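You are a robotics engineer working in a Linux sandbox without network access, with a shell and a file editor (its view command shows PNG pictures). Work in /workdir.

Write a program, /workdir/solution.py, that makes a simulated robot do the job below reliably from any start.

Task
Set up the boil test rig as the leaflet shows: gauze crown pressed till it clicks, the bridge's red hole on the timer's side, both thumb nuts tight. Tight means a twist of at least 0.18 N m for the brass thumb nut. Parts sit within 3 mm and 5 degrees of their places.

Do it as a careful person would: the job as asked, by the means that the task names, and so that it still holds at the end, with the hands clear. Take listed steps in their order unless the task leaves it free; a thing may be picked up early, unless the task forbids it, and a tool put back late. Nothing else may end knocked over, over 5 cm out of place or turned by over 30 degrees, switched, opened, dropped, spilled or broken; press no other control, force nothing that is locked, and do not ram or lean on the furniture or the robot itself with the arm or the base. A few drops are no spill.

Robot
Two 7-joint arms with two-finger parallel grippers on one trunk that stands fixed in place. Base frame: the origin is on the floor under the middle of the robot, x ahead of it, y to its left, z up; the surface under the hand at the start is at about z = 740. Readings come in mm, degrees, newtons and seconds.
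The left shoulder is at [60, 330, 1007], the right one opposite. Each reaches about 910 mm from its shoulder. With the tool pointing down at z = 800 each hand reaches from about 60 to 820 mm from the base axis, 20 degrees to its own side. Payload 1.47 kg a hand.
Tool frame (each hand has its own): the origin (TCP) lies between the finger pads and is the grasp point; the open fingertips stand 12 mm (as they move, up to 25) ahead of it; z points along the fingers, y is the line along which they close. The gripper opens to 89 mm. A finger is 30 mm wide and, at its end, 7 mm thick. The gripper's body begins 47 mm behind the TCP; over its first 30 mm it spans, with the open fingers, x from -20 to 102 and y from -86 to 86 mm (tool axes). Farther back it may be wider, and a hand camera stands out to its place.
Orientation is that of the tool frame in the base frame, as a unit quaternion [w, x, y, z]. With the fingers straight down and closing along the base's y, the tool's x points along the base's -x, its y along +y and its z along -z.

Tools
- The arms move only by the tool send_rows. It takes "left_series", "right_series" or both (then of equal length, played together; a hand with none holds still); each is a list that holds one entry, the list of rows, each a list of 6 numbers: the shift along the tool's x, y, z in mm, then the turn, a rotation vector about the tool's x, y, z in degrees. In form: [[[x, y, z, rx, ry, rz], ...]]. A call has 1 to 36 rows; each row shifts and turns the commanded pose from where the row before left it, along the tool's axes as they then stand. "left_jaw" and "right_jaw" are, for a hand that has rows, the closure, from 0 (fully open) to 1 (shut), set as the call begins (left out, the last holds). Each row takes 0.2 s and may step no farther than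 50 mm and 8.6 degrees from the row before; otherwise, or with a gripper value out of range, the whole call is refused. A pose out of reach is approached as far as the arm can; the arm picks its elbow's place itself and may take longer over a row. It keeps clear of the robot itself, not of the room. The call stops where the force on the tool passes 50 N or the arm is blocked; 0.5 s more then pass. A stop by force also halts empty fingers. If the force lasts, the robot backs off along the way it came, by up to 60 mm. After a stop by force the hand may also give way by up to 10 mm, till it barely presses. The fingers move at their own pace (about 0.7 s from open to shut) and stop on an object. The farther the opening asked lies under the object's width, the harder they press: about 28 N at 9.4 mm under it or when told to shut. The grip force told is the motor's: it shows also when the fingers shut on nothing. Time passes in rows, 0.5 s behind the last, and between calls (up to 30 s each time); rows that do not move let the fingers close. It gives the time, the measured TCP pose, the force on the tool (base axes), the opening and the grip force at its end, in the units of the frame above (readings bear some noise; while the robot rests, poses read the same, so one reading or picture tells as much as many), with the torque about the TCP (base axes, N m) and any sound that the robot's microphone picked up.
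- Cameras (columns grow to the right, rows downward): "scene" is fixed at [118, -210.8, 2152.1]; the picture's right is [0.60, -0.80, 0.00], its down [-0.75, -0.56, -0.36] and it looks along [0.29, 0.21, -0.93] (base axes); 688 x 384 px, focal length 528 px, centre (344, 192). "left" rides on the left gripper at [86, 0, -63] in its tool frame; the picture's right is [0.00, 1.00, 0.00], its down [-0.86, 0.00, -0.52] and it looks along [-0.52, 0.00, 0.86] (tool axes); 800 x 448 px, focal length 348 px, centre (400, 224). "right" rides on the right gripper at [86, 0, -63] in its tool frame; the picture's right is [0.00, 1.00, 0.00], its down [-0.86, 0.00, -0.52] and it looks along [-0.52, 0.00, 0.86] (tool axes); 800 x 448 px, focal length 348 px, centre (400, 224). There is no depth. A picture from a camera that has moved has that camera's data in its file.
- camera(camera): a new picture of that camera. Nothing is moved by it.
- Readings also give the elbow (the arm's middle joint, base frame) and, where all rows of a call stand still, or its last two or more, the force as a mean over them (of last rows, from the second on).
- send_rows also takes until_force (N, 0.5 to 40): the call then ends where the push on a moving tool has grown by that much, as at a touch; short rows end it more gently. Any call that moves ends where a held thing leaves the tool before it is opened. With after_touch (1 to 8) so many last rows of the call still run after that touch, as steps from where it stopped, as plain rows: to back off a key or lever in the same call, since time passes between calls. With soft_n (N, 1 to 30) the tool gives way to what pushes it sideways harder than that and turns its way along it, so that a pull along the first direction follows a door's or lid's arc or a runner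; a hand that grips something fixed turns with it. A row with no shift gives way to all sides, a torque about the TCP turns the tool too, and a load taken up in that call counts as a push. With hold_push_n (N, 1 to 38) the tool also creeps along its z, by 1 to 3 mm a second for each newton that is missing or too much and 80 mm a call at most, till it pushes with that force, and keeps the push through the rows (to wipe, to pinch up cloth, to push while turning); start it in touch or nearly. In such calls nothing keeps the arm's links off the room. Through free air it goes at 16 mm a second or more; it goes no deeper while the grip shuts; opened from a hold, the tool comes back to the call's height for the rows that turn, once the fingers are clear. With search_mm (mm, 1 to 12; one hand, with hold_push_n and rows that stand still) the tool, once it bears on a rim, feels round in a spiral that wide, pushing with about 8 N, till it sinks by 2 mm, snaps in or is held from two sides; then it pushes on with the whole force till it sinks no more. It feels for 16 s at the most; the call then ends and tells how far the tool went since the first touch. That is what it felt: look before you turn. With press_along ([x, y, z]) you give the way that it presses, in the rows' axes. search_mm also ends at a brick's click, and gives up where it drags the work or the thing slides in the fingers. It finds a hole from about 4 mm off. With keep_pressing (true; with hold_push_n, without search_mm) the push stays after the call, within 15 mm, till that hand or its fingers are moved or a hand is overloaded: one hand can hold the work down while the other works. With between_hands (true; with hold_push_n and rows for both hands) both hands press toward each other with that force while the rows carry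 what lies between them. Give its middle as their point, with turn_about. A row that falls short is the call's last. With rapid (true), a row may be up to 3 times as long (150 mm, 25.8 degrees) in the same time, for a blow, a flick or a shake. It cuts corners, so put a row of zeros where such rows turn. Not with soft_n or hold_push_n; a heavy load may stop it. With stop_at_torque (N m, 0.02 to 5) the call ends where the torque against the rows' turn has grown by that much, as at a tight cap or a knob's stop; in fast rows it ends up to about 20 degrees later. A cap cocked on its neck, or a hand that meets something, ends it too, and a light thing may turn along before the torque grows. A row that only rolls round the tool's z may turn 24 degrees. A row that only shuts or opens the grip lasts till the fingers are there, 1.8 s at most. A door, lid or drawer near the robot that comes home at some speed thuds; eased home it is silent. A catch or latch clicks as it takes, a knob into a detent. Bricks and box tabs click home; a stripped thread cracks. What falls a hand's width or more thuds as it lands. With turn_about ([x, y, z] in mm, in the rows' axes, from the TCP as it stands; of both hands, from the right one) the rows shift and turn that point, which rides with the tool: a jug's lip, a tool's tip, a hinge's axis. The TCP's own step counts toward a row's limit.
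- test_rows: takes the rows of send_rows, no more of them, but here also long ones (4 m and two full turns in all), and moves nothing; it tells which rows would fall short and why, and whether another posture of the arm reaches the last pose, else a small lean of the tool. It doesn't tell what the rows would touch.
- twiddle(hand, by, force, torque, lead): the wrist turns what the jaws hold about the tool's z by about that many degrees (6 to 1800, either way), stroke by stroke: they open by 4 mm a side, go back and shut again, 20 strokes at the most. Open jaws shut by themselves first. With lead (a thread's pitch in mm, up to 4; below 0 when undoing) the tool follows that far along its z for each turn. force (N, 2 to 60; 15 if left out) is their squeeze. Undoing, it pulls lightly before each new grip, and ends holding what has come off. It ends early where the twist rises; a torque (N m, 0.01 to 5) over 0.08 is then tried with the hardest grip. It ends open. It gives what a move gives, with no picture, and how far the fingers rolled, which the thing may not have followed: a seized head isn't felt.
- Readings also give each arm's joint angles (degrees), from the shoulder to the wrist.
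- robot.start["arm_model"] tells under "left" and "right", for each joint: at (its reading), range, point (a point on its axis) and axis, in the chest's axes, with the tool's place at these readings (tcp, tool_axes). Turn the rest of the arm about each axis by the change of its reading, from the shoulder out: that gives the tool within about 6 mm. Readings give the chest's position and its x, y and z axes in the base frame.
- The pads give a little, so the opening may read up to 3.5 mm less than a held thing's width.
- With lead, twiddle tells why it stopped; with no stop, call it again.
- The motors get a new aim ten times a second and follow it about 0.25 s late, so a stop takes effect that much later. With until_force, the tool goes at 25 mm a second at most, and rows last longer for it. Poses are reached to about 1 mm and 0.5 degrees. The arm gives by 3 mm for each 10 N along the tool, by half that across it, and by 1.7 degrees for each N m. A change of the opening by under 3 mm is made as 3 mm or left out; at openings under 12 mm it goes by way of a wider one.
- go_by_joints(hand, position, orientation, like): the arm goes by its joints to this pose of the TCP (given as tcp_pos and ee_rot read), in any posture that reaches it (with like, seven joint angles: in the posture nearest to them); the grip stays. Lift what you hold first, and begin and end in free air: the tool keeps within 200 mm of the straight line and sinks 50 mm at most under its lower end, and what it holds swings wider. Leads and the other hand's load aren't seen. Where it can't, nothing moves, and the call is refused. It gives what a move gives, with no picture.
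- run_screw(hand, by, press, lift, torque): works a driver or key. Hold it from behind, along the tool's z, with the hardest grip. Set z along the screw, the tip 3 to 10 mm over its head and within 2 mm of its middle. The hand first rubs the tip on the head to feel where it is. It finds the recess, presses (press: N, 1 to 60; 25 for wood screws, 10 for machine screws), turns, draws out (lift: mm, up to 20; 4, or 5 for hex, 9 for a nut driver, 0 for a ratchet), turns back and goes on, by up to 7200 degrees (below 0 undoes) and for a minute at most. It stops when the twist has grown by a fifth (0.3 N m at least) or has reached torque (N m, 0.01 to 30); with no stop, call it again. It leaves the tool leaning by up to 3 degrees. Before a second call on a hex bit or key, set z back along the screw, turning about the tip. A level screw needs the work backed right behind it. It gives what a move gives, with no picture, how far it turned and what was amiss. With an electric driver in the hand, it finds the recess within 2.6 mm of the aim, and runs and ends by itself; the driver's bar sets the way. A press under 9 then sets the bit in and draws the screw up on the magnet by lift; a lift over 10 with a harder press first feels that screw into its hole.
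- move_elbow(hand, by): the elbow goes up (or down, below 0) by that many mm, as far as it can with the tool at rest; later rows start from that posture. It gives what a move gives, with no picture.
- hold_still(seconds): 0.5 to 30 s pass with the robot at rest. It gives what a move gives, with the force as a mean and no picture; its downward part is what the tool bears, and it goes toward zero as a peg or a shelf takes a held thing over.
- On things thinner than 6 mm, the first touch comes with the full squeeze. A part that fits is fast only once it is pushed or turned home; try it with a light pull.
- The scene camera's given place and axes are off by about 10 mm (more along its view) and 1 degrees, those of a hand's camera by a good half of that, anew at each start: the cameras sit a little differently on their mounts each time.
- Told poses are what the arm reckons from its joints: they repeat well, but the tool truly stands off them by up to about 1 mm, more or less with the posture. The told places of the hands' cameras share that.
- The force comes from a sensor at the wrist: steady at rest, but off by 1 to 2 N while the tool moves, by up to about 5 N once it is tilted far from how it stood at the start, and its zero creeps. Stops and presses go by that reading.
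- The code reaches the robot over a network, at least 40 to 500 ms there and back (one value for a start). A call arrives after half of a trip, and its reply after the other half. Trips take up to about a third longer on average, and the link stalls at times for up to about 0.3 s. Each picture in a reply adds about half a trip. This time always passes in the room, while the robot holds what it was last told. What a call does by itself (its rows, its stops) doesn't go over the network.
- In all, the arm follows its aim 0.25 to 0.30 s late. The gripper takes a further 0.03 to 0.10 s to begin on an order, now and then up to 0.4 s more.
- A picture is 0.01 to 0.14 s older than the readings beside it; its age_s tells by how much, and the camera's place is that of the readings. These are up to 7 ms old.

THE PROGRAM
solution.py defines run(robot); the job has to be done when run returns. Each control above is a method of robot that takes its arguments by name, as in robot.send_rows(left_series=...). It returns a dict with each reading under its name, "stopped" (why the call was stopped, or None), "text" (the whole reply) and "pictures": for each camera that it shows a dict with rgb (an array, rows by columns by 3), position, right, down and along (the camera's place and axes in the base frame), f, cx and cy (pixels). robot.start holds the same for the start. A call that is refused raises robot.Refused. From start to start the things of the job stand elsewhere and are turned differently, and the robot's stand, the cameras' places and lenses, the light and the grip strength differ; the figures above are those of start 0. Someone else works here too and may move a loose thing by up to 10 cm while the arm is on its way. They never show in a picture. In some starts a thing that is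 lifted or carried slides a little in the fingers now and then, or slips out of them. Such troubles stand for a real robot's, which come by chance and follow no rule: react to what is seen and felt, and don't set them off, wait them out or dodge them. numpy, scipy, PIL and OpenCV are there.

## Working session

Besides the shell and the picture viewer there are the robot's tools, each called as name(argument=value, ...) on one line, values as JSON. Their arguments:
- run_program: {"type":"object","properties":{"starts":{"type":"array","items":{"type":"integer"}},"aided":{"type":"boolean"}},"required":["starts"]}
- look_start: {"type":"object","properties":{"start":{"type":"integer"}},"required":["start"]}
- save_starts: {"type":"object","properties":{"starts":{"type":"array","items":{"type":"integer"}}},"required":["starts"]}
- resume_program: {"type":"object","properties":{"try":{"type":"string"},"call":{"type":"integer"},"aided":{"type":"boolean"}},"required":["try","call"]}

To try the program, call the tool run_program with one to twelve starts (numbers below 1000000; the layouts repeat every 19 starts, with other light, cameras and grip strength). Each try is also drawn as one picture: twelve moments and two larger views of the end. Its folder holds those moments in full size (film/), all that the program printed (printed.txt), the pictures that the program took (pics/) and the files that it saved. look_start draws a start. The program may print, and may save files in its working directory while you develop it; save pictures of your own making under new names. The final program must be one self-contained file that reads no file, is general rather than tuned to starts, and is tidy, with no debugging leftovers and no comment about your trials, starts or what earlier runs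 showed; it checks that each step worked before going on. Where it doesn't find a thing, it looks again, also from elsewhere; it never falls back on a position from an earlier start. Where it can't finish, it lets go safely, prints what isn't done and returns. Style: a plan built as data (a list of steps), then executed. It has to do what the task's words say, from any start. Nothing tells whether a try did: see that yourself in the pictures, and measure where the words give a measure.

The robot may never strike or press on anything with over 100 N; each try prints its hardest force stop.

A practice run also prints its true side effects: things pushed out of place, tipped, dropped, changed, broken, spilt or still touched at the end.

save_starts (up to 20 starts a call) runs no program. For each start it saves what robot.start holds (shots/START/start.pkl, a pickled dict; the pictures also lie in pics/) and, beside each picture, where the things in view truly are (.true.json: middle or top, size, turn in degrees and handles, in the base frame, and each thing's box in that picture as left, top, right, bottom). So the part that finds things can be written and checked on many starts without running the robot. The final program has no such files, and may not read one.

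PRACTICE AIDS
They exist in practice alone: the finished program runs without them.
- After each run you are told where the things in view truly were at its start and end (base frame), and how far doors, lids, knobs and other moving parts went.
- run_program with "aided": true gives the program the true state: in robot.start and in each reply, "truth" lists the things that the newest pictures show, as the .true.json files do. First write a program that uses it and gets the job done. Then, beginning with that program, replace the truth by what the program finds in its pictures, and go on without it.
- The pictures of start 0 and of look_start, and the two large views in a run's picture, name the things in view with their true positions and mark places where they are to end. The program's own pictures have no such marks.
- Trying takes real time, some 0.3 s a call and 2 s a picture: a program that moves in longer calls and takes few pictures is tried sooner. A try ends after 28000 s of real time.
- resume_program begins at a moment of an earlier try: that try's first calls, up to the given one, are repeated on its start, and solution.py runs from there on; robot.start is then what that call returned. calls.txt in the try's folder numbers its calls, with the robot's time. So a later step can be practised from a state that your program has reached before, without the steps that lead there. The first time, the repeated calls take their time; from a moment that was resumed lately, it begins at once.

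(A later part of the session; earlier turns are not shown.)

View /tmp/a.png

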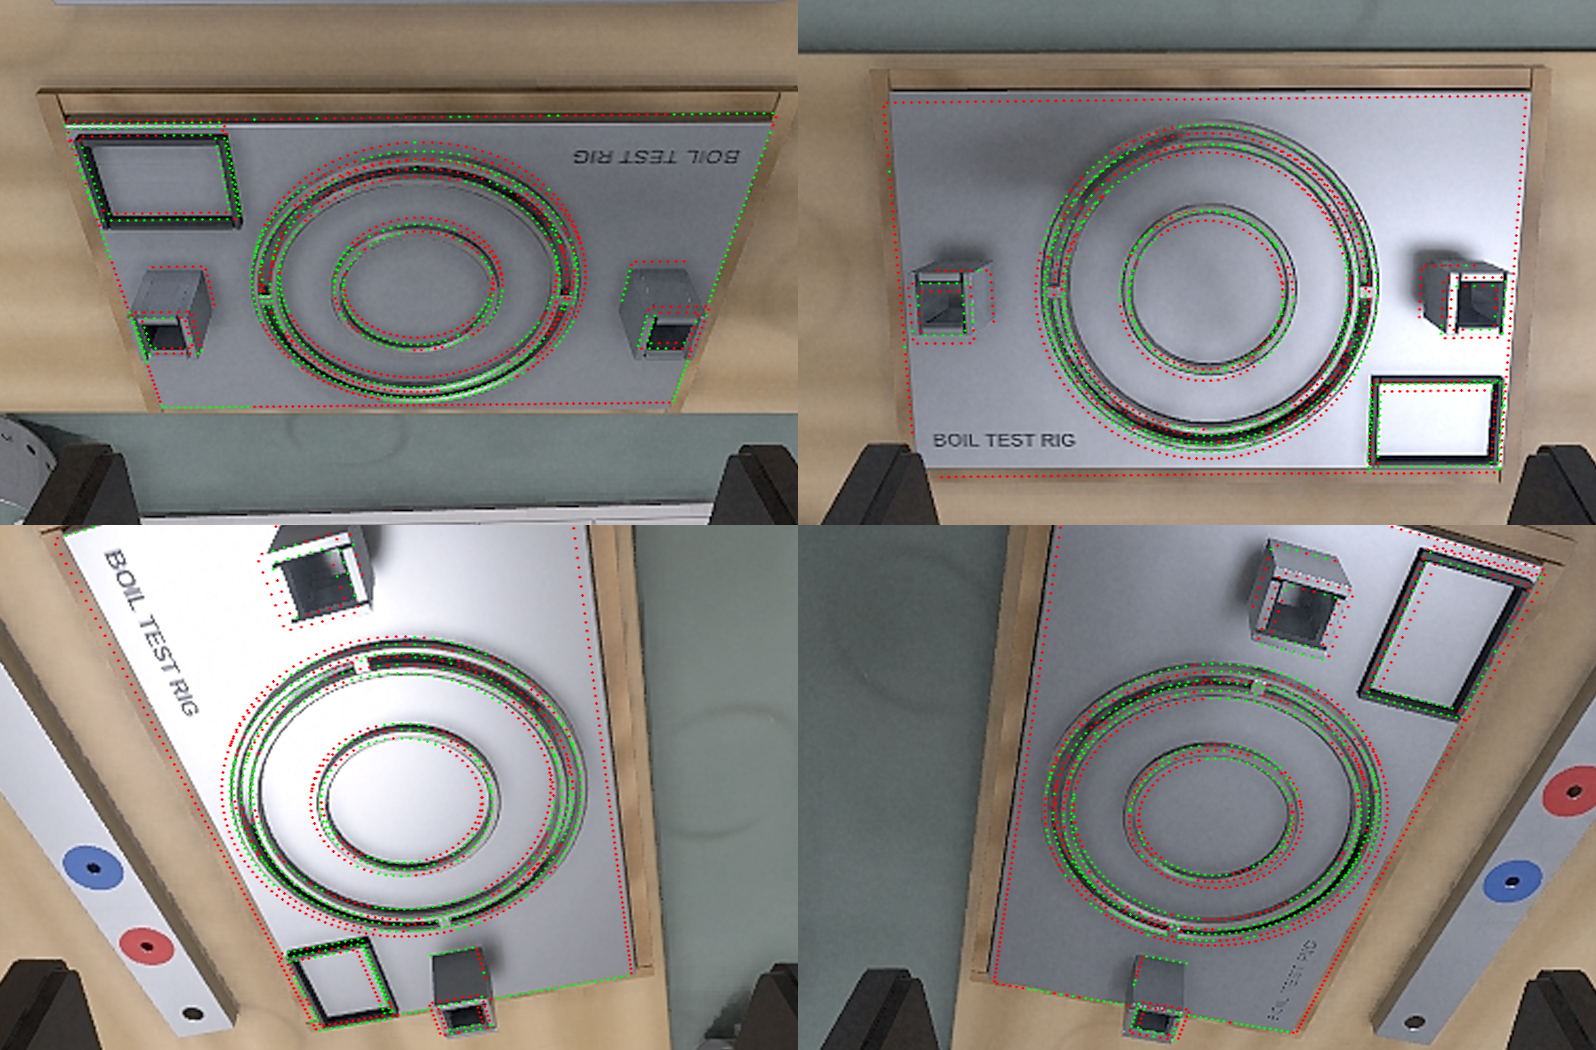

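```bash
cd /workdir && ls -la . src dev && cat src/10_geometry.py src/20_shapes.py
```

```text
.:
total 52
drwxr-xr-x  9 agent agent 4096 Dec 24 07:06 .
drwxr-xr-x 22 root  root  4096 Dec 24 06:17 ..
drwxr-xr-x  2 agent agent 4096 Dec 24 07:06 dev
drwxr-xr-x  2 agent agent 4096 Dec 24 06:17 pics
drwxr-xr-x 25 agent agent 4096 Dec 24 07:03 runs
drwxr-xr-x 21 agent agent 4096 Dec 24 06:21 shots
-rw-r--r--  1 agent agent 7099 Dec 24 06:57 solution.py
drwxr-xr-x  2 agent agent 4096 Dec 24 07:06 src
drwxr-xr-x  3 agent agent 4096 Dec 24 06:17 start0
-rw-r--r--  1 agent agent  785 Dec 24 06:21 summ.py
drwxr-xr-x  2 agent agent 4096 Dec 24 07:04 survey

dev:
total 52
drwxr-xr-x 2 agent agent 4096 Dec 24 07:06 .
drwxr-xr-x 9 agent agent 4096 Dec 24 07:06 ..
-rw-r--r-- 1 agent agent 2629 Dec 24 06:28 ba.py
-rw-r--r-- 1 agent agent  224 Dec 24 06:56 cal2.npy
-rw-r--r-- 1 agent agent  224 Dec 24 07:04 cal_s1.npy
-rw-r--r-- 1 agent agent  224 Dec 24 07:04 cal_s9.npy
-rw-r--r-- 1 agent agent 2635 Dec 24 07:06 core.py
-rw-r--r-- 1 agent agent 3149 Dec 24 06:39 kin.py
-rw-r--r-- 1 agent agent 1374 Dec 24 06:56 ortho.py
-rw-r--r-- 1 agent agent  497 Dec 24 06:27 sheet.py
-rw-r--r-- 1 agent agent 1300 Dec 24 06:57 t.py
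-rw-r--r-- 1 agent agent  677 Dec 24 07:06 t1.py
-rw-r--r-- 1 agent agent 2650 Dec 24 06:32 xlib.py

src:
total 40
drwxr-xr-x 2 agent agent 4096 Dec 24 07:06 .
drwxr-xr-x 9 agent agent 4096 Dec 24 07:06 ..
-rw-r--r-- 1 agent agent 3251 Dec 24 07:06 10_geometry.py
-rw-r--r-- 1 agent agent 5746 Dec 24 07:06 20_shapes.py
-rw-r--r-- 1 agent agent 4191 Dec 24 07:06 25_models.py
-rw-r--r-- 1 agent agent 8628 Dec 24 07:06 30_vision.py
"""Sets up the boil test rig, part by part, in the order of the leaflet.

The hand cameras find each part by fitting a model of its edges to the pictures. Each step of PLAN
picks a grip that suits both where the part lies and where it goes, measures the part in the hand,
feels it into its seat and checks the result. Lengths are in mm, angles in degrees, poses are 4x4.
"""
from dataclasses import dataclass

import cv2
import numpy as np
from scipy.ndimage import maximum_filter
from scipy.spatial import cKDTree
from scipy.spatial.transform import Rotation

X, Y, Z = np.eye(3)


# ---------------------------------------------------------------- geometry

def unit(v):
    return v / np.maximum(np.linalg.norm(v, axis=-1, keepdims=True), 1e-9)


def spin(axis, degrees):
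    """Rotation about an axis, by one angle or by each of many."""
    k = np.cross(np.eye(3), unit(np.asarray(axis, float)))
    a = np.radians(np.asarray(degrees, float))[..., None, None]
    return np.eye(3) + np.sin(a) * k + (1 - np.cos(a)) * (k @ k)


def turn_by(vector):
    return Rotation.from_rotvec(vector, degrees=True).as_matrix()


def turn_of(R):
    return Rotation.from_matrix(R).as_rotvec(degrees=True)


def turn_onto(a, b):
    """The smallest rotation that takes direction a onto direction b."""
    axis = np.cross(a, b)
    return spin(axis if np.linalg.norm(axis) > 1e-6 else np.cross(a, [.6, .8, 0]), angle(a, b))


def angle(a, b):
    return np.degrees(np.arccos(np.clip(np.sum(unit(a) * unit(b), -1), -1, 1)))


def pose(R=np.eye(3), p=(0, 0, 0)):
    R, p = np.asarray(R, float), np.asarray(p, float)
    T = np.zeros(np.broadcast_shapes(R.shape[:-2], p.shape[:-1]) + (4, 4))
    T[..., :3, :3], T[..., :3, 3], T[..., 3, 3] = R, p, 1
    return T


def shift(p):
    return pose(p=p)


def swing(R, point):
    """The motion that turns by R about a point."""
    return pose(R, point - R @ point)


def inverse(T):
    return np.linalg.inv(T)


def carry(T, points):
    return np.asarray(points) @ T[:3, :3].T + T[:3, 3]


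def blend(A, B, share):
    """The pose that lies a share of the way from A to B."""
    turn = turn_of(B[:3, :3] @ A[:3, :3].T)
    return pose(turn_by(turn * share) @ A[:3, :3], A[:3, 3] + share * (B[:3, 3] - A[:3, 3]))


def apart(A, B):
    """Distance and angle between two poses."""
    return np.linalg.norm(A[:3, 3] - B[:3, 3]), np.linalg.norm(turn_of(A[:3, :3].T @ B[:3, :3]))


def spaced(a, b, gap):
    """Points from a to b, about a gap apart, that leave out the ends."""
    a, b = np.asarray(a, float), np.asarray(b, float)
    n = max(1, round(np.linalg.norm(b - a) / gap))
    return a + np.multiply.outer((np.arange(n) + .5) / n, b - a)


def through_boxes(start, ray, boxes):
    """Whether each stretch from start to start + ray passes through one of the boxes."""
    ray = np.where(np.abs(ray) < 1e-9, 1e-9, ray)
    t = (boxes[:, :, None] - start) / ray
    return (np.maximum(t.min(1).max(-1), 0) < np.minimum(t.max(1).min(-1), 1)).any(0)


def outside_boxes(points, boxes):
    """Distance of each point from each box, below zero inside."""
    d = np.maximum(boxes[:, None, 0] - points, points - boxes[:, None, 1])
    return np.linalg.norm(np.maximum(d, 0), axis=-1) + np.minimum(d.max(-1), 0)


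# ---------------------------------------------------------------- shapes

class Shape:
    """A rigid thing: edges to match, faces that hide them, and skin points with their colours."""

    def __init__(self, gap=2.0, span=180.0):
        self.gap, self.span = gap, span
        self.edges = np.zeros((0, 7))     # point, direction, thickness of a wire
        self.walls = np.zeros((0, 4))     # radius, height, slope and thickness of round outlines
        self.cones = np.zeros((0, 4))     # faces round z, from (r, z) to (r, z)
        self.boxes = np.zeros((0, 2, 3))
        self.skin = np.zeros((0, 3))
        self.paint = np.zeros(0, "U8")

    @property
    def middle(self):
        return (self.skin.min(0) + self.skin.max(0)) / 2

    @property
    def radius(self):
        return np.linalg.norm(self.skin - self.middle, axis=1).max()

    def edge(self, points, directions, thick=0.0):
        directions = np.broadcast_to(unit(np.asarray(directions, float)), points.shape)
        self.edges = np.vstack([self.edges, np.c_[points, directions, np.full(len(points), thick)]])
        return self.cover(points, "") if thick else self

    def cover(self, points, colour):
        self.skin = np.vstack([self.skin, points])
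        self.paint = np.r_[self.paint, np.full(len(points), colour)]
        return self

    def line(self, *corners, thick=0.0):
        for a, b in zip(corners, corners[1:]):
            self.edge(spaced(a, b, self.gap), np.subtract(b, a), thick)
        return self

    def frame(self, x0, y0, x1, y1, z):
        return self.line((x0, y0, z), (x1, y0, z), (x1, y1, z), (x0, y1, z), (x0, y0, z))

    def spokes(self, r, gap):
        a = spaced(-self.span, self.span, min(np.degrees(gap / max(r, .1)), 30))
        return np.c_[np.cos(np.radians(a)), np.sin(np.radians(a)), 0 * a]

    def ring(self, r, z, at=(0, 0), thick=0.0):
        out = self.spokes(r, self.gap)
        return self.edge(r * out + (*at, z), np.cross(Z, out), thick)

    def spot(self, r0, r1, z, colour, at=(0, 0)):
        for r in spaced(r0, r1, 3):
            self.cover(r * self.spokes(r, 3) + (*at, z), colour)
        return self

    def lathe(self, *profile, colour=""):
        """Faces round z. The profile runs up the outside; a third number 0 marks a faint corner."""
        for (r0, z0, *_), (r1, z1, *_) in zip(profile, profile[1:]):
            self.cones = np.vstack([self.cones, (r0, z0, r1, z1 + .01 * (z0 == z1))])
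            for r, z in np.vstack([spaced((r0, z0), (r1, z1), 3), (r0, z0), (r1, z1)]):
                self.cover(r * self.spokes(r, 3) + z * Z, colour if (r, z) not in ((r0, z0), (r1, z1)) else "")
            if z1 - z0 > 3:
                self.walls = np.vstack([self.walls] + [
                    (r, z, (r1 - r0) / (z1 - z0), 0) for r, z in spaced((r0, z0), (r1, z1), self.gap)])
        for r, z, *faint in profile:
            if r and not faint:
                self.ring(r, z)
        return self

    def block(self, lo, hi, colour="", edges=True):
        box = np.array([lo, hi], float)
        self.boxes = np.vstack([self.boxes, box[None]])
        axes = [np.linspace(a, b, int((b - a) / (1.5 * self.gap)) + 2) for a, b in box.T]
        grid = np.stack(np.meshgrid(*axes), -1).reshape(-1, 3)
        faces = (grid[:, None] == box).sum((1, 2))
        self.cover(grid[faces == 1], colour).cover(grid[faces > 1], "")
        if edges:
            for z in box[:, 2]:
                self.frame(*box[0, :2], *box[1, :2], z)
            for x in box[:, 0]:
                for y in box[:, 1]:
                    self.line((x, y, lo[2]), (x, y, hi[2]))
        return self

    def well(self, at, inner, wall, z0, z1):
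        """Four walls round a rectangular opening."""
        at, inner = np.array(at, float), np.array(inner, float) / 2
        a, b, c, d = at - inner - wall, at - inner, at + inner, at + inner + wall
        for lo, hi in ((a, (b[0], d[1])), ((c[0], a[1]), d), (a, (d[0], b[1])), ((a[0], c[1]), d)):
            self.block((*lo, z0), (*hi, z1), edges=False)
        return self.frame(*b, *c, z1).frame(*a, *d, z1).frame(*a, *d, z0)

    def outline(self, eye):
        """The edges together with the outlines of the round faces, as seen from a point."""
        r, z, slope, thick = self.walls.T
        cos = (r + slope * (eye[2] - z)) / max(np.hypot(*eye[:2]), 1e-6)
        rows = [self.edges]
        for side in (1, -1):
            a = np.arctan2(eye[1], eye[0]) + side * np.arccos(np.clip(cos, -1, 1))
            out = np.c_[np.cos(a), np.sin(a), 0 * a]
            real = (np.abs(cos) < .95) & (out[:, 0] >= np.cos(np.radians(self.span)))
            rows.append(np.c_[r[:, None] * out + np.outer(z, Z), unit(slope[:, None] * out + Z), thick][real])
        return np.vstack(rows)

    def hides(self, points, eye):
        """Which points the shape hides from an eye; all in the shape's own frame."""
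        ray = eye - points
        start = points + 1.5 * unit(ray)
        hidden = through_boxes(start, ray, self.boxes + [[.05], [-.05]])
        r0, z0, r1, z1 = self.cones.T[:, :, None]
        slope = (r1 - r0) / (z1 - z0)
        r, dr = r0 + slope * (start[:, 2] - z0) - .05, slope * ray[:, 2]
        a = (ray[:, :2] ** 2).sum(1) - dr ** 2 + 1e-9
        b = (start[:, :2] * ray[:, :2]).sum(1) - r * dr
        square = b * b - a * ((start[:, :2] ** 2).sum(1) - r ** 2)
        for sign in (1, -1):
            t = (sign * np.sqrt(np.abs(square)) - b) / a
            z = start[:, 2] + t * ray[:, 2]
            within = start[:, 0] + t * ray[:, 0] >= np.abs(r + t * dr) * np.cos(np.radians(self.span)) - .01
            hidden |= ((square > 0) & (t > 0) & (t < 1) & ((z - z0) * (z - z1) < 0) & within).any(0)
        return hidden
```

```bash
cd /workdir && cat src/25_models.py src/30_vision.py
```

```text
SOCKET_Y, SOCKET_TOP, RED_Y, FRAME_AT = 95.0, 26.0, -46.0, (-55.0, -92.0)
BOARD_Z, BENCH_Z, BOARD = -10.0, -22.0, (-230.0, -380.0, 85.0, 380.0)


def plate_shape():
    """The base plate. Its frame is the rig's: z = 0 on its face, the timer's side towards -y."""
    s = Shape(gap=3).block((-75, -120, -10), (75, 120, 0), "grey", edges=False).frame(-75, -120, 75, 120, 0)
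    for r0, r1, h in ((30, 33.5, 4), (55.5, 58.5, 6), (62.5, 65.5, 6)):
        s.lathe((r1, 0), (r1, h), (r0, h), (r0, 0))
    for y in (SOCKET_Y, -SOCKET_Y):
        s.well((0, y), (16, 16), 3, 0, SOCKET_TOP)
    return s.well(FRAME_AT, (32, 46), 3, 0, 3)


def stand_shape():
    s = Shape(gap=3)
    for z in np.linspace(.6, 62.4, 6):
        s.ring(36, z, thick=1.1)
    for x in (-15.5, 15.5):
        s.line((x, -32, 56.5), (x, 32, 56.5), thick=2)
    return s


def pot_shape():
    s = Shape().lathe((0, 0), (33.5, 0), (31, 51, 0), (31, 58), (28.5, 58), (28.5, 51, 0), (31, 2, 0), (0, 2),
                      colour="grey")
    return s.line((32, 0, 44), (48, 0, 39), (48, 0, 25), (33, 0, 15), thick=2.6)


def screen_shape():
    s = Shape(gap=3, span=85.7).lathe((60, 0, 0), (60, 84, 0)).ring(60, 84, thick=1.2).ring(60, 0)
    for out in spin(Z, [-s.span, s.span]) @ X:
        s.line(60 * out, 60 * out + 84 * Z, thick=1.0)
    return s


def post_shape():
    return Shape().block((-7, -7, 0), (7, 7, 140), "black").lathe((4, 140, 0), (4, 158), (0, 158))


def bridge_shape():
    s = Shape().block((-15, -110, 0), (15, 110, 10))
    for y in (SOCKET_Y, -SOCKET_Y):
        s.ring(5, 10, (0, y))
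    for y, colour in ((0, "blue"), (RED_Y, "red")):
        s.ring(11.5, 10, (0, y)).ring(2.8, 10, (0, y)).spot(4, 10, 10, colour, (0, y))
    return s


def thermometer_shape(length, colour):
    s = Shape().lathe((0, length - 11), (17, length - 11), (17, length), (14.5, length), colour=colour)
    s.lathe((14.5, length, 0), (0, length)).lathe((0, length - 16), (5.5, length - 16), (5.5, length - 11, 0))
    return s.line((0, 0, 0), (0, 0, length - 16), thick=3.8)


def timer_shape():
    return Shape().block((-15, -22, 0), (15, 22, 18), "yellow").frame(0, -17, 12, 17, 18)


SHAPES = {
    "plate": plate_shape(),
    "pad": Shape().lathe((0, 0), (29, 0), (29, 12), (25.5, 12), (25.5, 9), (0, 9), colour="cream"),
    "cup": Shape().lathe((0, 0), (24.8, 0), (24.8, 17), (22.5, 17), (22.5, 2), (0, 2), colour="blue")
                  .ring(25.5, 10, thick=2),
    "wick": Shape().lathe((0, 0), (21.5, 0), (21.5, 21), (0, 21), colour="black"),
    "crown": Shape().lathe((26.5, 0), (26.5, 15), colour="").lathe((26.5, 15, 0), (26, 16, 0), (15, 16), colour="brown")
                    .lathe((15, 16, 0), (0, 16)),
    "stand": stand_shape(),
    "pot": pot_shape(),
    "lid": Shape().lathe((0, 0), (28, 0), (28, 6, 0), (32, 6, 0), (32, 8), (8, 8, 0), colour="grey")
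                  .lathe((8, 8), (8.3, 24), (5, 24), (5, 0, 0), colour="brown"),
    "screen": screen_shape(),
    "post": post_shape(),
    "bridge": bridge_shape(),
    "nut": Shape().lathe((0, 4), (15, 4), (15, 15), (4.5, 15), (4.5, 0, 0), colour="brass"),
    "blue": thermometer_shape(94, "blue"),
    "red": thermometer_shape(116, "red"),
    "timer": timer_shape(),
}


def finger_reach(width):
    """How far the fingertips stand ahead of the TCP; they swing on links."""
    return np.sqrt(55 ** 2 - (width / 2 - 9) ** 2) - 30


def gripper_boxes(width):
    """The hand as boxes in the tool frame; the first two are the pads."""
    h, t = width / 2, finger_reach(width)
    finger = np.array([((-16, h, t - 39), (16, h + 7, t)), ((-8, h + 6, t - 40), (8, h + 13, t - 9)),
                       ((-15, h + 1, t - 52), (15, h + 20, t - 37)), ((-15, max(h - 12, 5), -52), (15, h + 29, t - 46)),
                       ((-8, 0, -90), (8, min(h + 50, 86), t - 57))])
    other = np.sort(finger * (1, -1, 1), axis=1)
    body = [((-26, -52, -90), (31, 52, -46)), ((-39, -52, -160), (39, 52, -90)), ((-61, -20, -121), (-25, 20, -79)),
            ((68, -17, -98), (108, 17, -57)), ((30, -7, -128), (80, 7, -80)), ((-48, -48, -290), (48, 48, -150))]
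    return np.vstack([np.stack([finger, other], 1).reshape(-1, 2, 3), body])


# ---------------------------------------------------------------- vision

def sample(image, uv):
    """Image values at pixel positions of any layout."""
    flat = np.ascontiguousarray(uv, np.float32).reshape(-1, 2)
    flat = np.vstack([flat, np.zeros((-len(flat) % 1024, 2), np.float32)]).reshape(-1, 1024, 2)
    if not len(flat):
        return np.zeros(uv.shape[:-1] + image.shape[2:], image.dtype)
    values = cv2.remap(image, flat, None, cv2.INTER_LINEAR).reshape(-1, *image.shape[2:])
    return values[:uv.size // 2].reshape(uv.shape[:-1] + image.shape[2:])


class Camera:
    """What has been learnt about a hand camera: how it sits on its mount, and its colour cast."""

    def __init__(self):
        self.mount = np.eye(4)
        self.wood = None


class View:
    """One picture from a hand camera."""

    def __init__(self, picture, camera, tool, width):
        axes = np.c_[picture["right"], picture["down"], picture["along"]]
        self.told = pose(Rotation.from_matrix(axes).as_matrix(), picture["position"])
        self.camera, self.tool, self.width = camera, tool, width
        self.f, self.centre = picture["f"], np.array([picture["cx"], picture["cy"]]) - .5
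        self.rgb = np.ascontiguousarray(picture["rgb"][..., :3])
        self.size = np.array(self.rgb.shape[1::-1])
        self.tones = cv2.GaussianBlur(np.sqrt(self.rgb.astype(np.float32) + 8) * 20, (0, 0), .6)

    @property
    def pose(self):
        return self.told @ self.camera.mount

    def project(self, points):
        local = carry(inverse(self.pose), points)
        return self.f * local[..., :2] / np.maximum(local[..., 2:], 1) + self.centre, local

    def sees(self, points, scene, margin=3):
        """Which points are in the picture and not behind a finger or a (shape, pose) of the scene."""
        uv, local = self.project(points)
        seen = (local[:, 2] > 20) & (uv > margin).all(1) & (uv < self.size - 1 - margin).all(1)
        eye, back = self.pose[:3, 3], inverse(self.tool)
        start = carry(back, points[seen])
        ray = carry(back, eye) - start
        fingers = gripper_boxes(self.width)[:8] + [[-.6], [.6]]
        seen[seen] = ~through_boxes(start + 1.5 * unit(ray), ray, fingers)
        for shape, T in scene:
            towards = carry(T, shape.middle) - eye
            near = seen & (np.linalg.norm(np.cross(unit(points - eye), towards), axis=1) < shape.radius)
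            if near.any():
                back = inverse(T)
                seen[near] = ~shape.hides(carry(back, points[near]), carry(back, eye))
        return seen

    def edges(self, shape, T, scene=()):
        """The visible edge samples of a shape, in its own frame."""
        edges = shape.outline(carry(inverse(T), self.pose[:3, 3]))
        return edges[self.sees(carry(T, edges[:, :3]), [(shape, T), *scene])]

    def across(self, edges, T):
        """Pixel positions of edge samples, their normals in the picture and their depths."""
        uv, local = self.project(carry(T, edges[:, :3]))
        along = self.project(carry(T, edges[:, :3] + .1 * edges[:, 3:6]))[0] - uv
        return uv, unit(along[:, ::-1] * (1, -1)), local[:, 2]

    def match(self, edges, T, reach):
        """Looks across each edge sample for a step in the picture. Gives lines and their strength."""
        uv, normal, depth = self.across(edges, T)
        steps = np.arange(-reach - 1, reach + 1.01, .5)
        half = edges[:, 6] * self.f / depth / 2
        half = np.where(half > 0, np.maximum(half, .9), 0)
        along = normal[:, None, ::-1] * (1, -1)
        response = 0
        for side in (1, -1):
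            at = uv[:, None] + normal[:, None] * (steps + side * half[:, None])[..., None]
            step = sum(sign * sample(self.tones, at + sign * .6 * normal[:, None] + k * along)
                       for sign in (1, -1) for k in (-1, 1))
            response = response + np.linalg.norm(step, axis=-1) / 8
        left, mid, right = response[:, :-2], response[:, 1:-1], response[:, 2:]
        merit = (mid >= left) * (mid > right) * mid / (mid + 10) * np.exp(-(steps[1:-1] / reach) ** 2)
        pick = np.arange(len(uv)), merit.argmax(1)
        bend = np.minimum(left[pick] + right[pick] - 2 * mid[pick], -1e-6)
        offset = steps[1:-1][pick[1]] + np.clip(.25 * (left[pick] - right[pick]) / bend, -.25, .25)
        strength = (merit[pick] > 0) * mid[pick] ** 2 / (mid[pick] ** 2 + 5 ** 2)
        return uv + offset[:, None] * normal, normal, strength, offset

    def misfit(self, points, found, normal):
        """Pixel distances of points from matched lines, and their gradients in the camera frame."""
        uv, local = self.project(points)
        slope = np.c_[normal * self.f, -((uv - self.centre) * normal).sum(1)] / np.maximum(local[:, 2:], 1)
        return ((uv - found) * normal).sum(1), slope, local


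def fit(shape, T, views, scene=(), reaches=(5, 3, 2, 1.5), slack=(20, 20), steps=3):
    """Moves a pose till the shape's edges lie on those in the views.

    slack is how far (mm, degrees) the pose may be off, for all axes alike or for each of the six.
    """
    first = T
    stiff = 1 / np.repeat(slack, 6 // len(slack)).astype(float) ** 2
    middle = shape.middle
    for reach in reaches:
        lines = [(view, edges[:, :3], *view.match(edges, T, reach)[:3])
                 for view in views for edges in [view.edges(shape, T, scene)] if len(edges)]
        for _ in range(steps):
            centre = carry(T, middle)
            gone = np.r_[centre - carry(first, middle), turn_of(T[:3, :3] @ first[:3, :3].T)]
            H, g = np.diag(stiff), stiff * gone
            for view, points, found, normal, strength in lines:
                points = carry(T, points)
                error, slope, _ = view.misfit(points, found, normal)
                slope = slope @ view.pose[:3, :3].T
                J = np.c_[slope, np.radians(np.cross(points - centre, slope))]
                weight = strength / (1 + (error / (.35 * reach)) ** 2) ** 2
                H, g = H + J.T @ (J * weight[:, None]), g + J.T @ (weight * error)
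            step = -np.linalg.solve(H, g)
            T = shift(step[:3]) @ swing(turn_by(step[3:]), centre) @ T
    return T


def support(shape, T, views, scene=()):
    """The share of the visible edge samples that the views bear out, and their number."""
    good = count = 0
    for view in views:
        edges = view.edges(shape, T, scene)
        if len(edges):
            _, _, strength, offset = view.match(edges, T, 1.5)
            good, count = good + (strength * np.exp(-(offset / .9) ** 2)).sum(), count + len(edges)
    return good / (count + 10), count


def calibrate(things, views, reaches):
    """Fits the cameras' mounts together with the poses of some (shape, pose) things."""
    cameras = list({id(view.camera): view.camera for view in views}.values())
    shapes, poses = zip(*things)
    poses, size = list(poses), 6 * (len(things) + len(cameras))
    stiff = 1 / np.r_[np.tile([30, 30, 10, .02, .02, 10], len(things)), np.tile([6] * 3 + [.6] * 3, len(cameras))] ** 2
    for reach in reaches:
        lines = [(k, view, edges[:, :3], *view.match(edges, poses[k], reach)[:3])
                 for k, shape in enumerate(shapes) for view in views
                 for edges in [view.edges(shape, poses[k])] if len(edges)]
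        for _ in range(4):
            gone = [np.r_[0, 0, 0, turn_of(turn_onto(Z, T[:3, 2]))] for T in poses]
            gone += [np.r_[c.mount[:3, 3], turn_of(c.mount[:3, :3])] for c in cameras]
            H, g = np.diag(stiff), stiff * np.concatenate(gone)
            for k, view, points, found, normal, strength in lines:
                points = carry(poses[k], points)
                error, slope, local = view.misfit(points, found, normal)
                c = len(things) + cameras.index(view.camera)
                world = slope @ view.pose[:3, :3].T
                J = np.zeros((len(error), size))
                J[:, 6 * k:6 * k + 6] = np.c_[world, np.radians(np.cross(points - poses[k][:3, 3], world))]
                J[:, 6 * c:6 * c + 6] = -np.c_[slope, np.radians(np.cross(local, slope))]
                weight = .05 * strength / (1 + (error / (.5 * reach)) ** 2) ** 2
                H, g = H + J.T @ (J * weight[:, None]), g + J.T @ (weight * error)
            step = -np.linalg.solve(H, g).reshape(-1, 6)
            poses = [shift(s[:3]) @ swing(turn_by(s[3:]), T[:3, 3]) @ T for T, s in zip(poses, step)]
            for camera, s in zip(cameras, step[len(things):]):
                camera.mount = camera.mount @ pose(turn_by(s[3:]), s[:3])
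    return poses
```

```bash
cd /workdir && cat dev/core.py dev/xlib.py dev/kin.py dev/t.py summ.py
```

```text
import glob,pickle,time,sys,os,json
for _f in sorted(glob.glob('/workdir/src/*.py')): exec(compile(open(_f).read(),_f,'exec'))
np.set_printoptions(precision=2,suppress=True,linewidth=170)
def tool_of(state,h):
    q=state[h+'_ee_rot'];return pose(Rotation.from_quat([*q[1:],q[0]]).as_matrix(),state[h+'_tcp_pos'])
def load(path,cal=None):
    log=pickle.load(open(path,'rb'));cams={'left':Camera(),'right':Camera()}
    if cal is not None:
        for c,v in zip(cams.values(),cal): c.mount=pose(turn_by(v[3:]),v[:3])
    vs=[View(l['pic'],cams[l['hand']],tool_of(l['state'],l['hand']),l['state'][l['hand']+'_grip_width']) for l in log]
    for v,l in zip(vs,log): v.name=l['name'];v.hand=l['hand']
    return vs,cams,log
def vec(T): return np.r_[T[:3,3],turn_of(T[:3,:3])]
def overlay(view,things,box=None,sc=3,scene=(),pad=12,size=None,label=''):
    P=[]
    for shape,T in things:
        e=view.edges(shape,T,scene)
        if len(e):
            _,_,st,off=view.match(e,T,1.5);P.append(np.c_[view.project(carry(T,e[:,:3]))[0],st*np.exp(-(off/.9)**2)])
    P=np.vstack(P) if P else np.zeros((0,3))
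    if box is None:
        uv=np.vstack([view.project(carry(T,s.skin))[0] for s,T in things]);c=(uv.min(0)+uv.max(0))/2;h=np.ptp(uv,axis=0).max()/2+pad
        box=(*(c-h),*(c+h))
        if size: sc=size/(2*h)
    w,h=int(round((box[2]-box[0])*sc)),int(round((box[3]-box[1])*sc))
    im=cv2.warpAffine(view.rgb[:,:,::-1].copy(),np.array([[sc,0,-box[0]*sc],[0,sc,-box[1]*sc]],float),(w,h),flags=cv2.INTER_CUBIC)
    im=(255*(im/255.)**.75).astype('u1')
    for u,v,g in P: cv2.circle(im,(int(16*(u-box[0])*sc),int(16*(v-box[1])*sc)),12,(0,255,0) if g>.4 else (0,0,255),-1,cv2.LINE_AA,4)
    cv2.putText(im,label,(2,11),0,.4,(0,255,255),1)
    return im
def grid(ims,cols,out='/tmp/a.png'):
    h=max(i.shape[0] for i in ims);w=max(i.shape[1] for i in ims)
    ims=[np.pad(i,((0,h-i.shape[0]),(0,w-i.shape[1]),(0,0))) for i in ims]
    while len(ims)%cols: ims.append(ims[0]*0)
    cv2.imwrite(out,np.vstack([np.hstack(ims[i:i+cols]) for i in range(0,len(ims),cols)]))
NAMES={'cream heat pad':'pad','blue burner cup':'cup','black felt wick':'wick','tall mesh pot stand':'stand','tapered test pot':'pot','vented test pot lid':'lid','half windscreen':'screen','square post':'post','thermometer bridge':'bridge','blue dial thermometer':'blue','red dial thermometer':'red','yellow timer':'timer','gauze crown':'crown','brass thumb nut':'nut'}
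def truths(log):
    out={}
    for l in log:
        for t in l['truth'] or []: out[(NAMES.get(t['name'],t['name']),tuple(t['centre']))]=t
    return [(k[0],t) for k,t in sorted(out.items())]
import numpy as np, cv2, pickle, time, os, json
from scipy.spatial.transform import Rotation as Rot
def R_of(q): return Rot.from_quat([q[1],q[2],q[3],q[0]]).as_matrix()
def q_of(R):
    q=Rot.from_matrix(R).as_quat(); return [float(q[3]),float(q[0]),float(q[1]),float(q[2])]
_f=open("log.txt","w")
def print(*a): _f.write(" ".join(map(str,a))+"\n");_f.flush()
DOWN=np.diag([-1.,1,-1])
def ori(yaw=0,pitch=0,roll=0):
    # yaw about base z; pitch>0: fingers point away from the camera side; pitch<0: camera looks more straight down
    return Rot.from_euler('z',yaw,degrees=True).as_matrix()@Rot.from_euler('y',-pitch,degrees=True).as_matrix()@Rot.from_euler('x',roll,degrees=True).as_matrix()@DOWN
class X:
    def __init__(s,robot):
        s.r=robot; s.last=robot.start; s.log=[]
    def pose(s,h): return np.array(s.last[h+'_tcp_pos']),R_of(s.last[h+'_ee_rot'])
    def say(s,h,tag=''):
        l=s.last
        print(tag,l['time'],h,l[h+'_tcp_pos'],l[h+'_ee_rot'],'F',l[h+'_contact_force'],'T',l[h+'_ft_torque'],'w',l[h+'_grip_width'],l[h+'_grasp_force'],'J',l[h+'_joint angles'],l['stopped'],[x for x in l['text'].split('\n') if not x.startswith(('left','right','chest','time'))])
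    def move(s,h,p,R=None,step=40,jaw=None,hold=0,**kw):
        p=np.array(p,float);p0,R0=s.pose(h)
        if R is None:R=R0
        rv=Rot.from_matrix(R0.T@R).as_rotvec()
        n=int(max(np.linalg.norm(p-p0)/step,np.degrees(np.linalg.norm(rv))/8))+1
        rows=[];Rc=R0
        for i in range(n):
            rows.append(list(Rc.T@(p-p0)/n)+list(np.degrees(rv)/n));Rc=Rc@Rot.from_rotvec(rv/n).as_matrix()
        rows+=[[0]*6]*hold
        if jaw is not None: kw[h+'_jaw']=jaw
        for i in range(0,len(rows),36):
            s.last=s.r.send_rows(**{h+'_series':[[[float(v) for v in r] for r in rows[i:i+36]]]},**kw)
            if s.last['stopped']:break
        s.say(h,'mv %s err %s %s'%(np.round(p,1),np.round(s.pose(h)[0]-p,1),np.round(np.degrees(Rot.from_matrix(s.pose(h)[1]@R.T).as_rotvec()),1)))
    def jaw(s,h,v,n=1,**kw):
        s.last=s.r.send_rows(**{h+'_series':[[[0]*6]*n],h+'_jaw':v},**kw);s.say(h,'jaw %.2f'%v)
    def pic(s,h,name=''):
        r=s.r.camera(camera=h)
        s.log.append(dict(name=name,hand=h,pic=r['pictures'][h],truth=r.get('truth'),state={k:v for k,v in s.last.items() if k not in('pictures','truth')}))
        return r['pictures'][h]
    def view(s,h,target,dist,yaw=0,pitch=0,name='',roll=0):
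        R=ori(yaw,pitch,roll)
        p=np.array(target,float)-R@(np.array([86,0,-63])+dist*np.array([-.518,0,.855]))
        s.move(h,p,R);s.pic(h,name)
    def save(s):
        pickle.dump(s.log,open('log.pkl','wb'))
def spin(axis, deg):
    """Rotation matrices about one axis by one or many angles."""
    axis = np.asarray(axis, float) / np.linalg.norm(axis)
    k = np.cross(np.eye(3), axis)
    a = np.radians(np.asarray(deg, float))[..., None, None]
    return np.eye(3) + np.sin(a) * k + (1 - np.cos(a)) * (k @ k)
def pose(R=np.eye(3), p=(0, 0, 0)):
    R, p = np.asarray(R, float), np.asarray(p, float)
    T = np.zeros(np.broadcast_shapes(R.shape[:-2], p.shape[:-1]) + (4, 4))
    T[..., :3, :3], T[..., :3, 3], T[..., 3, 3] = R, p, 1
    return T
class Kin:
    def __init__(self, start, hand):
        m = start["arm_model"][hand]
        chest = np.array(start["chest position"])
        self.q0 = np.array(m["at"]); self.lo, self.hi = np.array(m["range"]).T
        self.points = np.array(m["point"]) + chest
        self.axes = np.array(m["axis"]); self.axes /= np.linalg.norm(self.axes, axis=1)[:, None]
        self.tool = pose(Rot.from_matrix(np.array(m["tool_axes"]).T).as_matrix(), np.array(m["tcp"]) + chest)
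        self.side = 1 if hand == "left" else -1
    def forward(self, q):
        T = np.tile(np.eye(4), (len(q), 1, 1)); pts, axes = [], []
        for i in range(7):
            pts.append(T[:, :3, :3] @ self.points[i] + T[:, :3, 3]); axes.append(T[:, :3, :3] @ self.axes[i])
            R = spin(self.axes[i], q[:, i] - self.q0[i])
            T = T @ pose(R, self.points[i] - R @ self.points[i])
        return T @ self.tool, np.stack(pts, 1), np.stack(axes, 1)
    def solve(self, goals, q, n=30):
        q = np.array(np.broadcast_to(q, (len(goals), 7)), float)
        for _ in range(n):
            T, pts, axes = self.forward(q)
            e = np.c_[goals[:, :3, 3] - T[:, :3, 3], 200 * Rot.from_matrix(goals[:, :3, :3] @ T[:, :3, :3].transpose(0, 2, 1)).as_rotvec(), -.3 * q[:, 2]]
            J = np.zeros((len(q), 7, 7))
            J[:, :3] = np.cross(axes, T[:, None, :3, 3] - pts).transpose(0, 2, 1); J[:, 3:6] = 200 * axes.transpose(0, 2, 1); J[:, 6, 2] = .3 * 57.3
            Jt = J.transpose(0, 2, 1)
            d = np.degrees(np.linalg.solve(Jt @ J + 150 * np.eye(7), Jt @ e[..., None])[..., 0])
            q += d / np.maximum(1, np.abs(d).max(1, keepdims=True) / 25)
            q[:, 6] = (q[:, 6] + 180) % 360 - 180
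            q[:, :6] = np.clip(q[:, :6], self.lo[:6] + 3, self.hi[:6] - 3)
        return q, np.linalg.norm(e[:, :6], axis=1)
    def natural(self, T):
        best=None
        q,e=self.solve(np.array([T]*3),np.array([[10,10,0,100,j,70,0] for j in (0,80,-80)]),50)
        i=np.argmin(e+np.abs(q[:,4])*.01);return q[i],e[i]
def joints(x,h,p,R,like=None):
    k=Kin(x.r.start,h);q,e=k.natural(pose(R,p));t=time.time()
    try:
        x.last=x.r.go_by_joints(hand=h,position=[float(v) for v in p],orientation=q_of(R),like=[float(v) for v in q])
        x.say(h,'jt %s %.1f real %.1f err %s'%(np.round(q),e,time.time()-t,np.round(x.pose(h)[0]-p,1)))
    except x.r.Refused as ex: print('REFUSED',ex,q,e)
def jview(x,h,target,dist,yaw=0,pitch=0,name='',roll=0):
    R=ori(yaw,pitch,roll)
    joints(x,h,np.array(target,float)-R@(np.array([86,0,-63])+dist*np.array([-.518,0,.855])),R);x.pic(h,name)
def run(robot):
    x=X(robot);t0=time.time()
    L,Rr='left','right';K={h:Kin(robot.start,h) for h in(L,Rr)}
    for h,s in((L,1),(Rr,-1)): joints(x,h,[400,s*230,1080],ori(s*20,-8))
    for h in (L,Rr): x.pic(h,'first')
    posts=[t['centre'] for l in x.log for t in l['truth'] if t['name']=='square post']
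    cx,cy=posts[0][0]+85,max(p[1] for p in posts)+255
    def view(h,name,tg,dist,yaw,pitch):
        s=K[h].side;tg=np.array([cx+tg[0],cy+s*tg[1],760.]);d=tg-K[h].points[0];ax=np.cross(d,[0,0,1])
        for lean in range(0,40,4):
            R=spin(ax,lean)@ori(s*yaw,pitch);p=tg-R@(np.array([86,0,-63])+dist*np.array([-.518,0,.855]))
            if K[h].natural(pose(R,p+d/np.linalg.norm(d)*12))[1]<.5:break
        print(name,lean);joints(x,h,p,R);x.pic(h,name)
    for h,s in((Rr,-1),(L,1)):
        if h==Rr: joints(x,L,[330,450,1050],ori(60))
        view(h,'plate',(0,0),290,0,10);view(h,'plate',(0,0),270,90,-20);view(h,'plate',(0,0),280,180,-20);view(h,'plate',(0,0),280,255,5)
        view(h,'board',(-20,230),350,265,-15);view(h,'board',(-180,200),350,180,-20);view(h,'board',(-10,280),350,100,-15)
        view(h,'board',(20,300),360,30,-10);view(h,'board',(-170,330),350,30,-20)
        if h==Rr: joints(x,h,[330,s*450,1050],ori(s*60))
    x.save();print('real',time.time()-t0)
import json,pickle,sys
for s in map(int,sys.argv[1:]):
    seen=[]
    st=pickle.load(open(f'shots/{s}/start.pkl','rb'))
    print('==',s,st['left_tcp_pos'],st['right_tcp_pos'],st['chest position'],st['pictures']['scene']['position'], st['pictures']['left']['f'],st['pictures']['right']['f'])
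    for c in ['scene','left','right']:
        for t in json.load(open(f'shots/{s}/pics/000_{c}.true.json'))['things']:
            k=(t['name'],tuple(t['centre']))
            if k in [x[0] for x in seen]: continue
            seen.append((k,t))
    for k,t in sorted(seen,key=lambda x:x[0]):
        print('  ',t['name'].ljust(24),t['centre'],t['size'],t['yaw'],t['tilt'],t['foot_top_z'],{a:b for a,b in t.items() if a not in('name','centre','size','yaw','tilt','foot_top_z','box')} or '')
```

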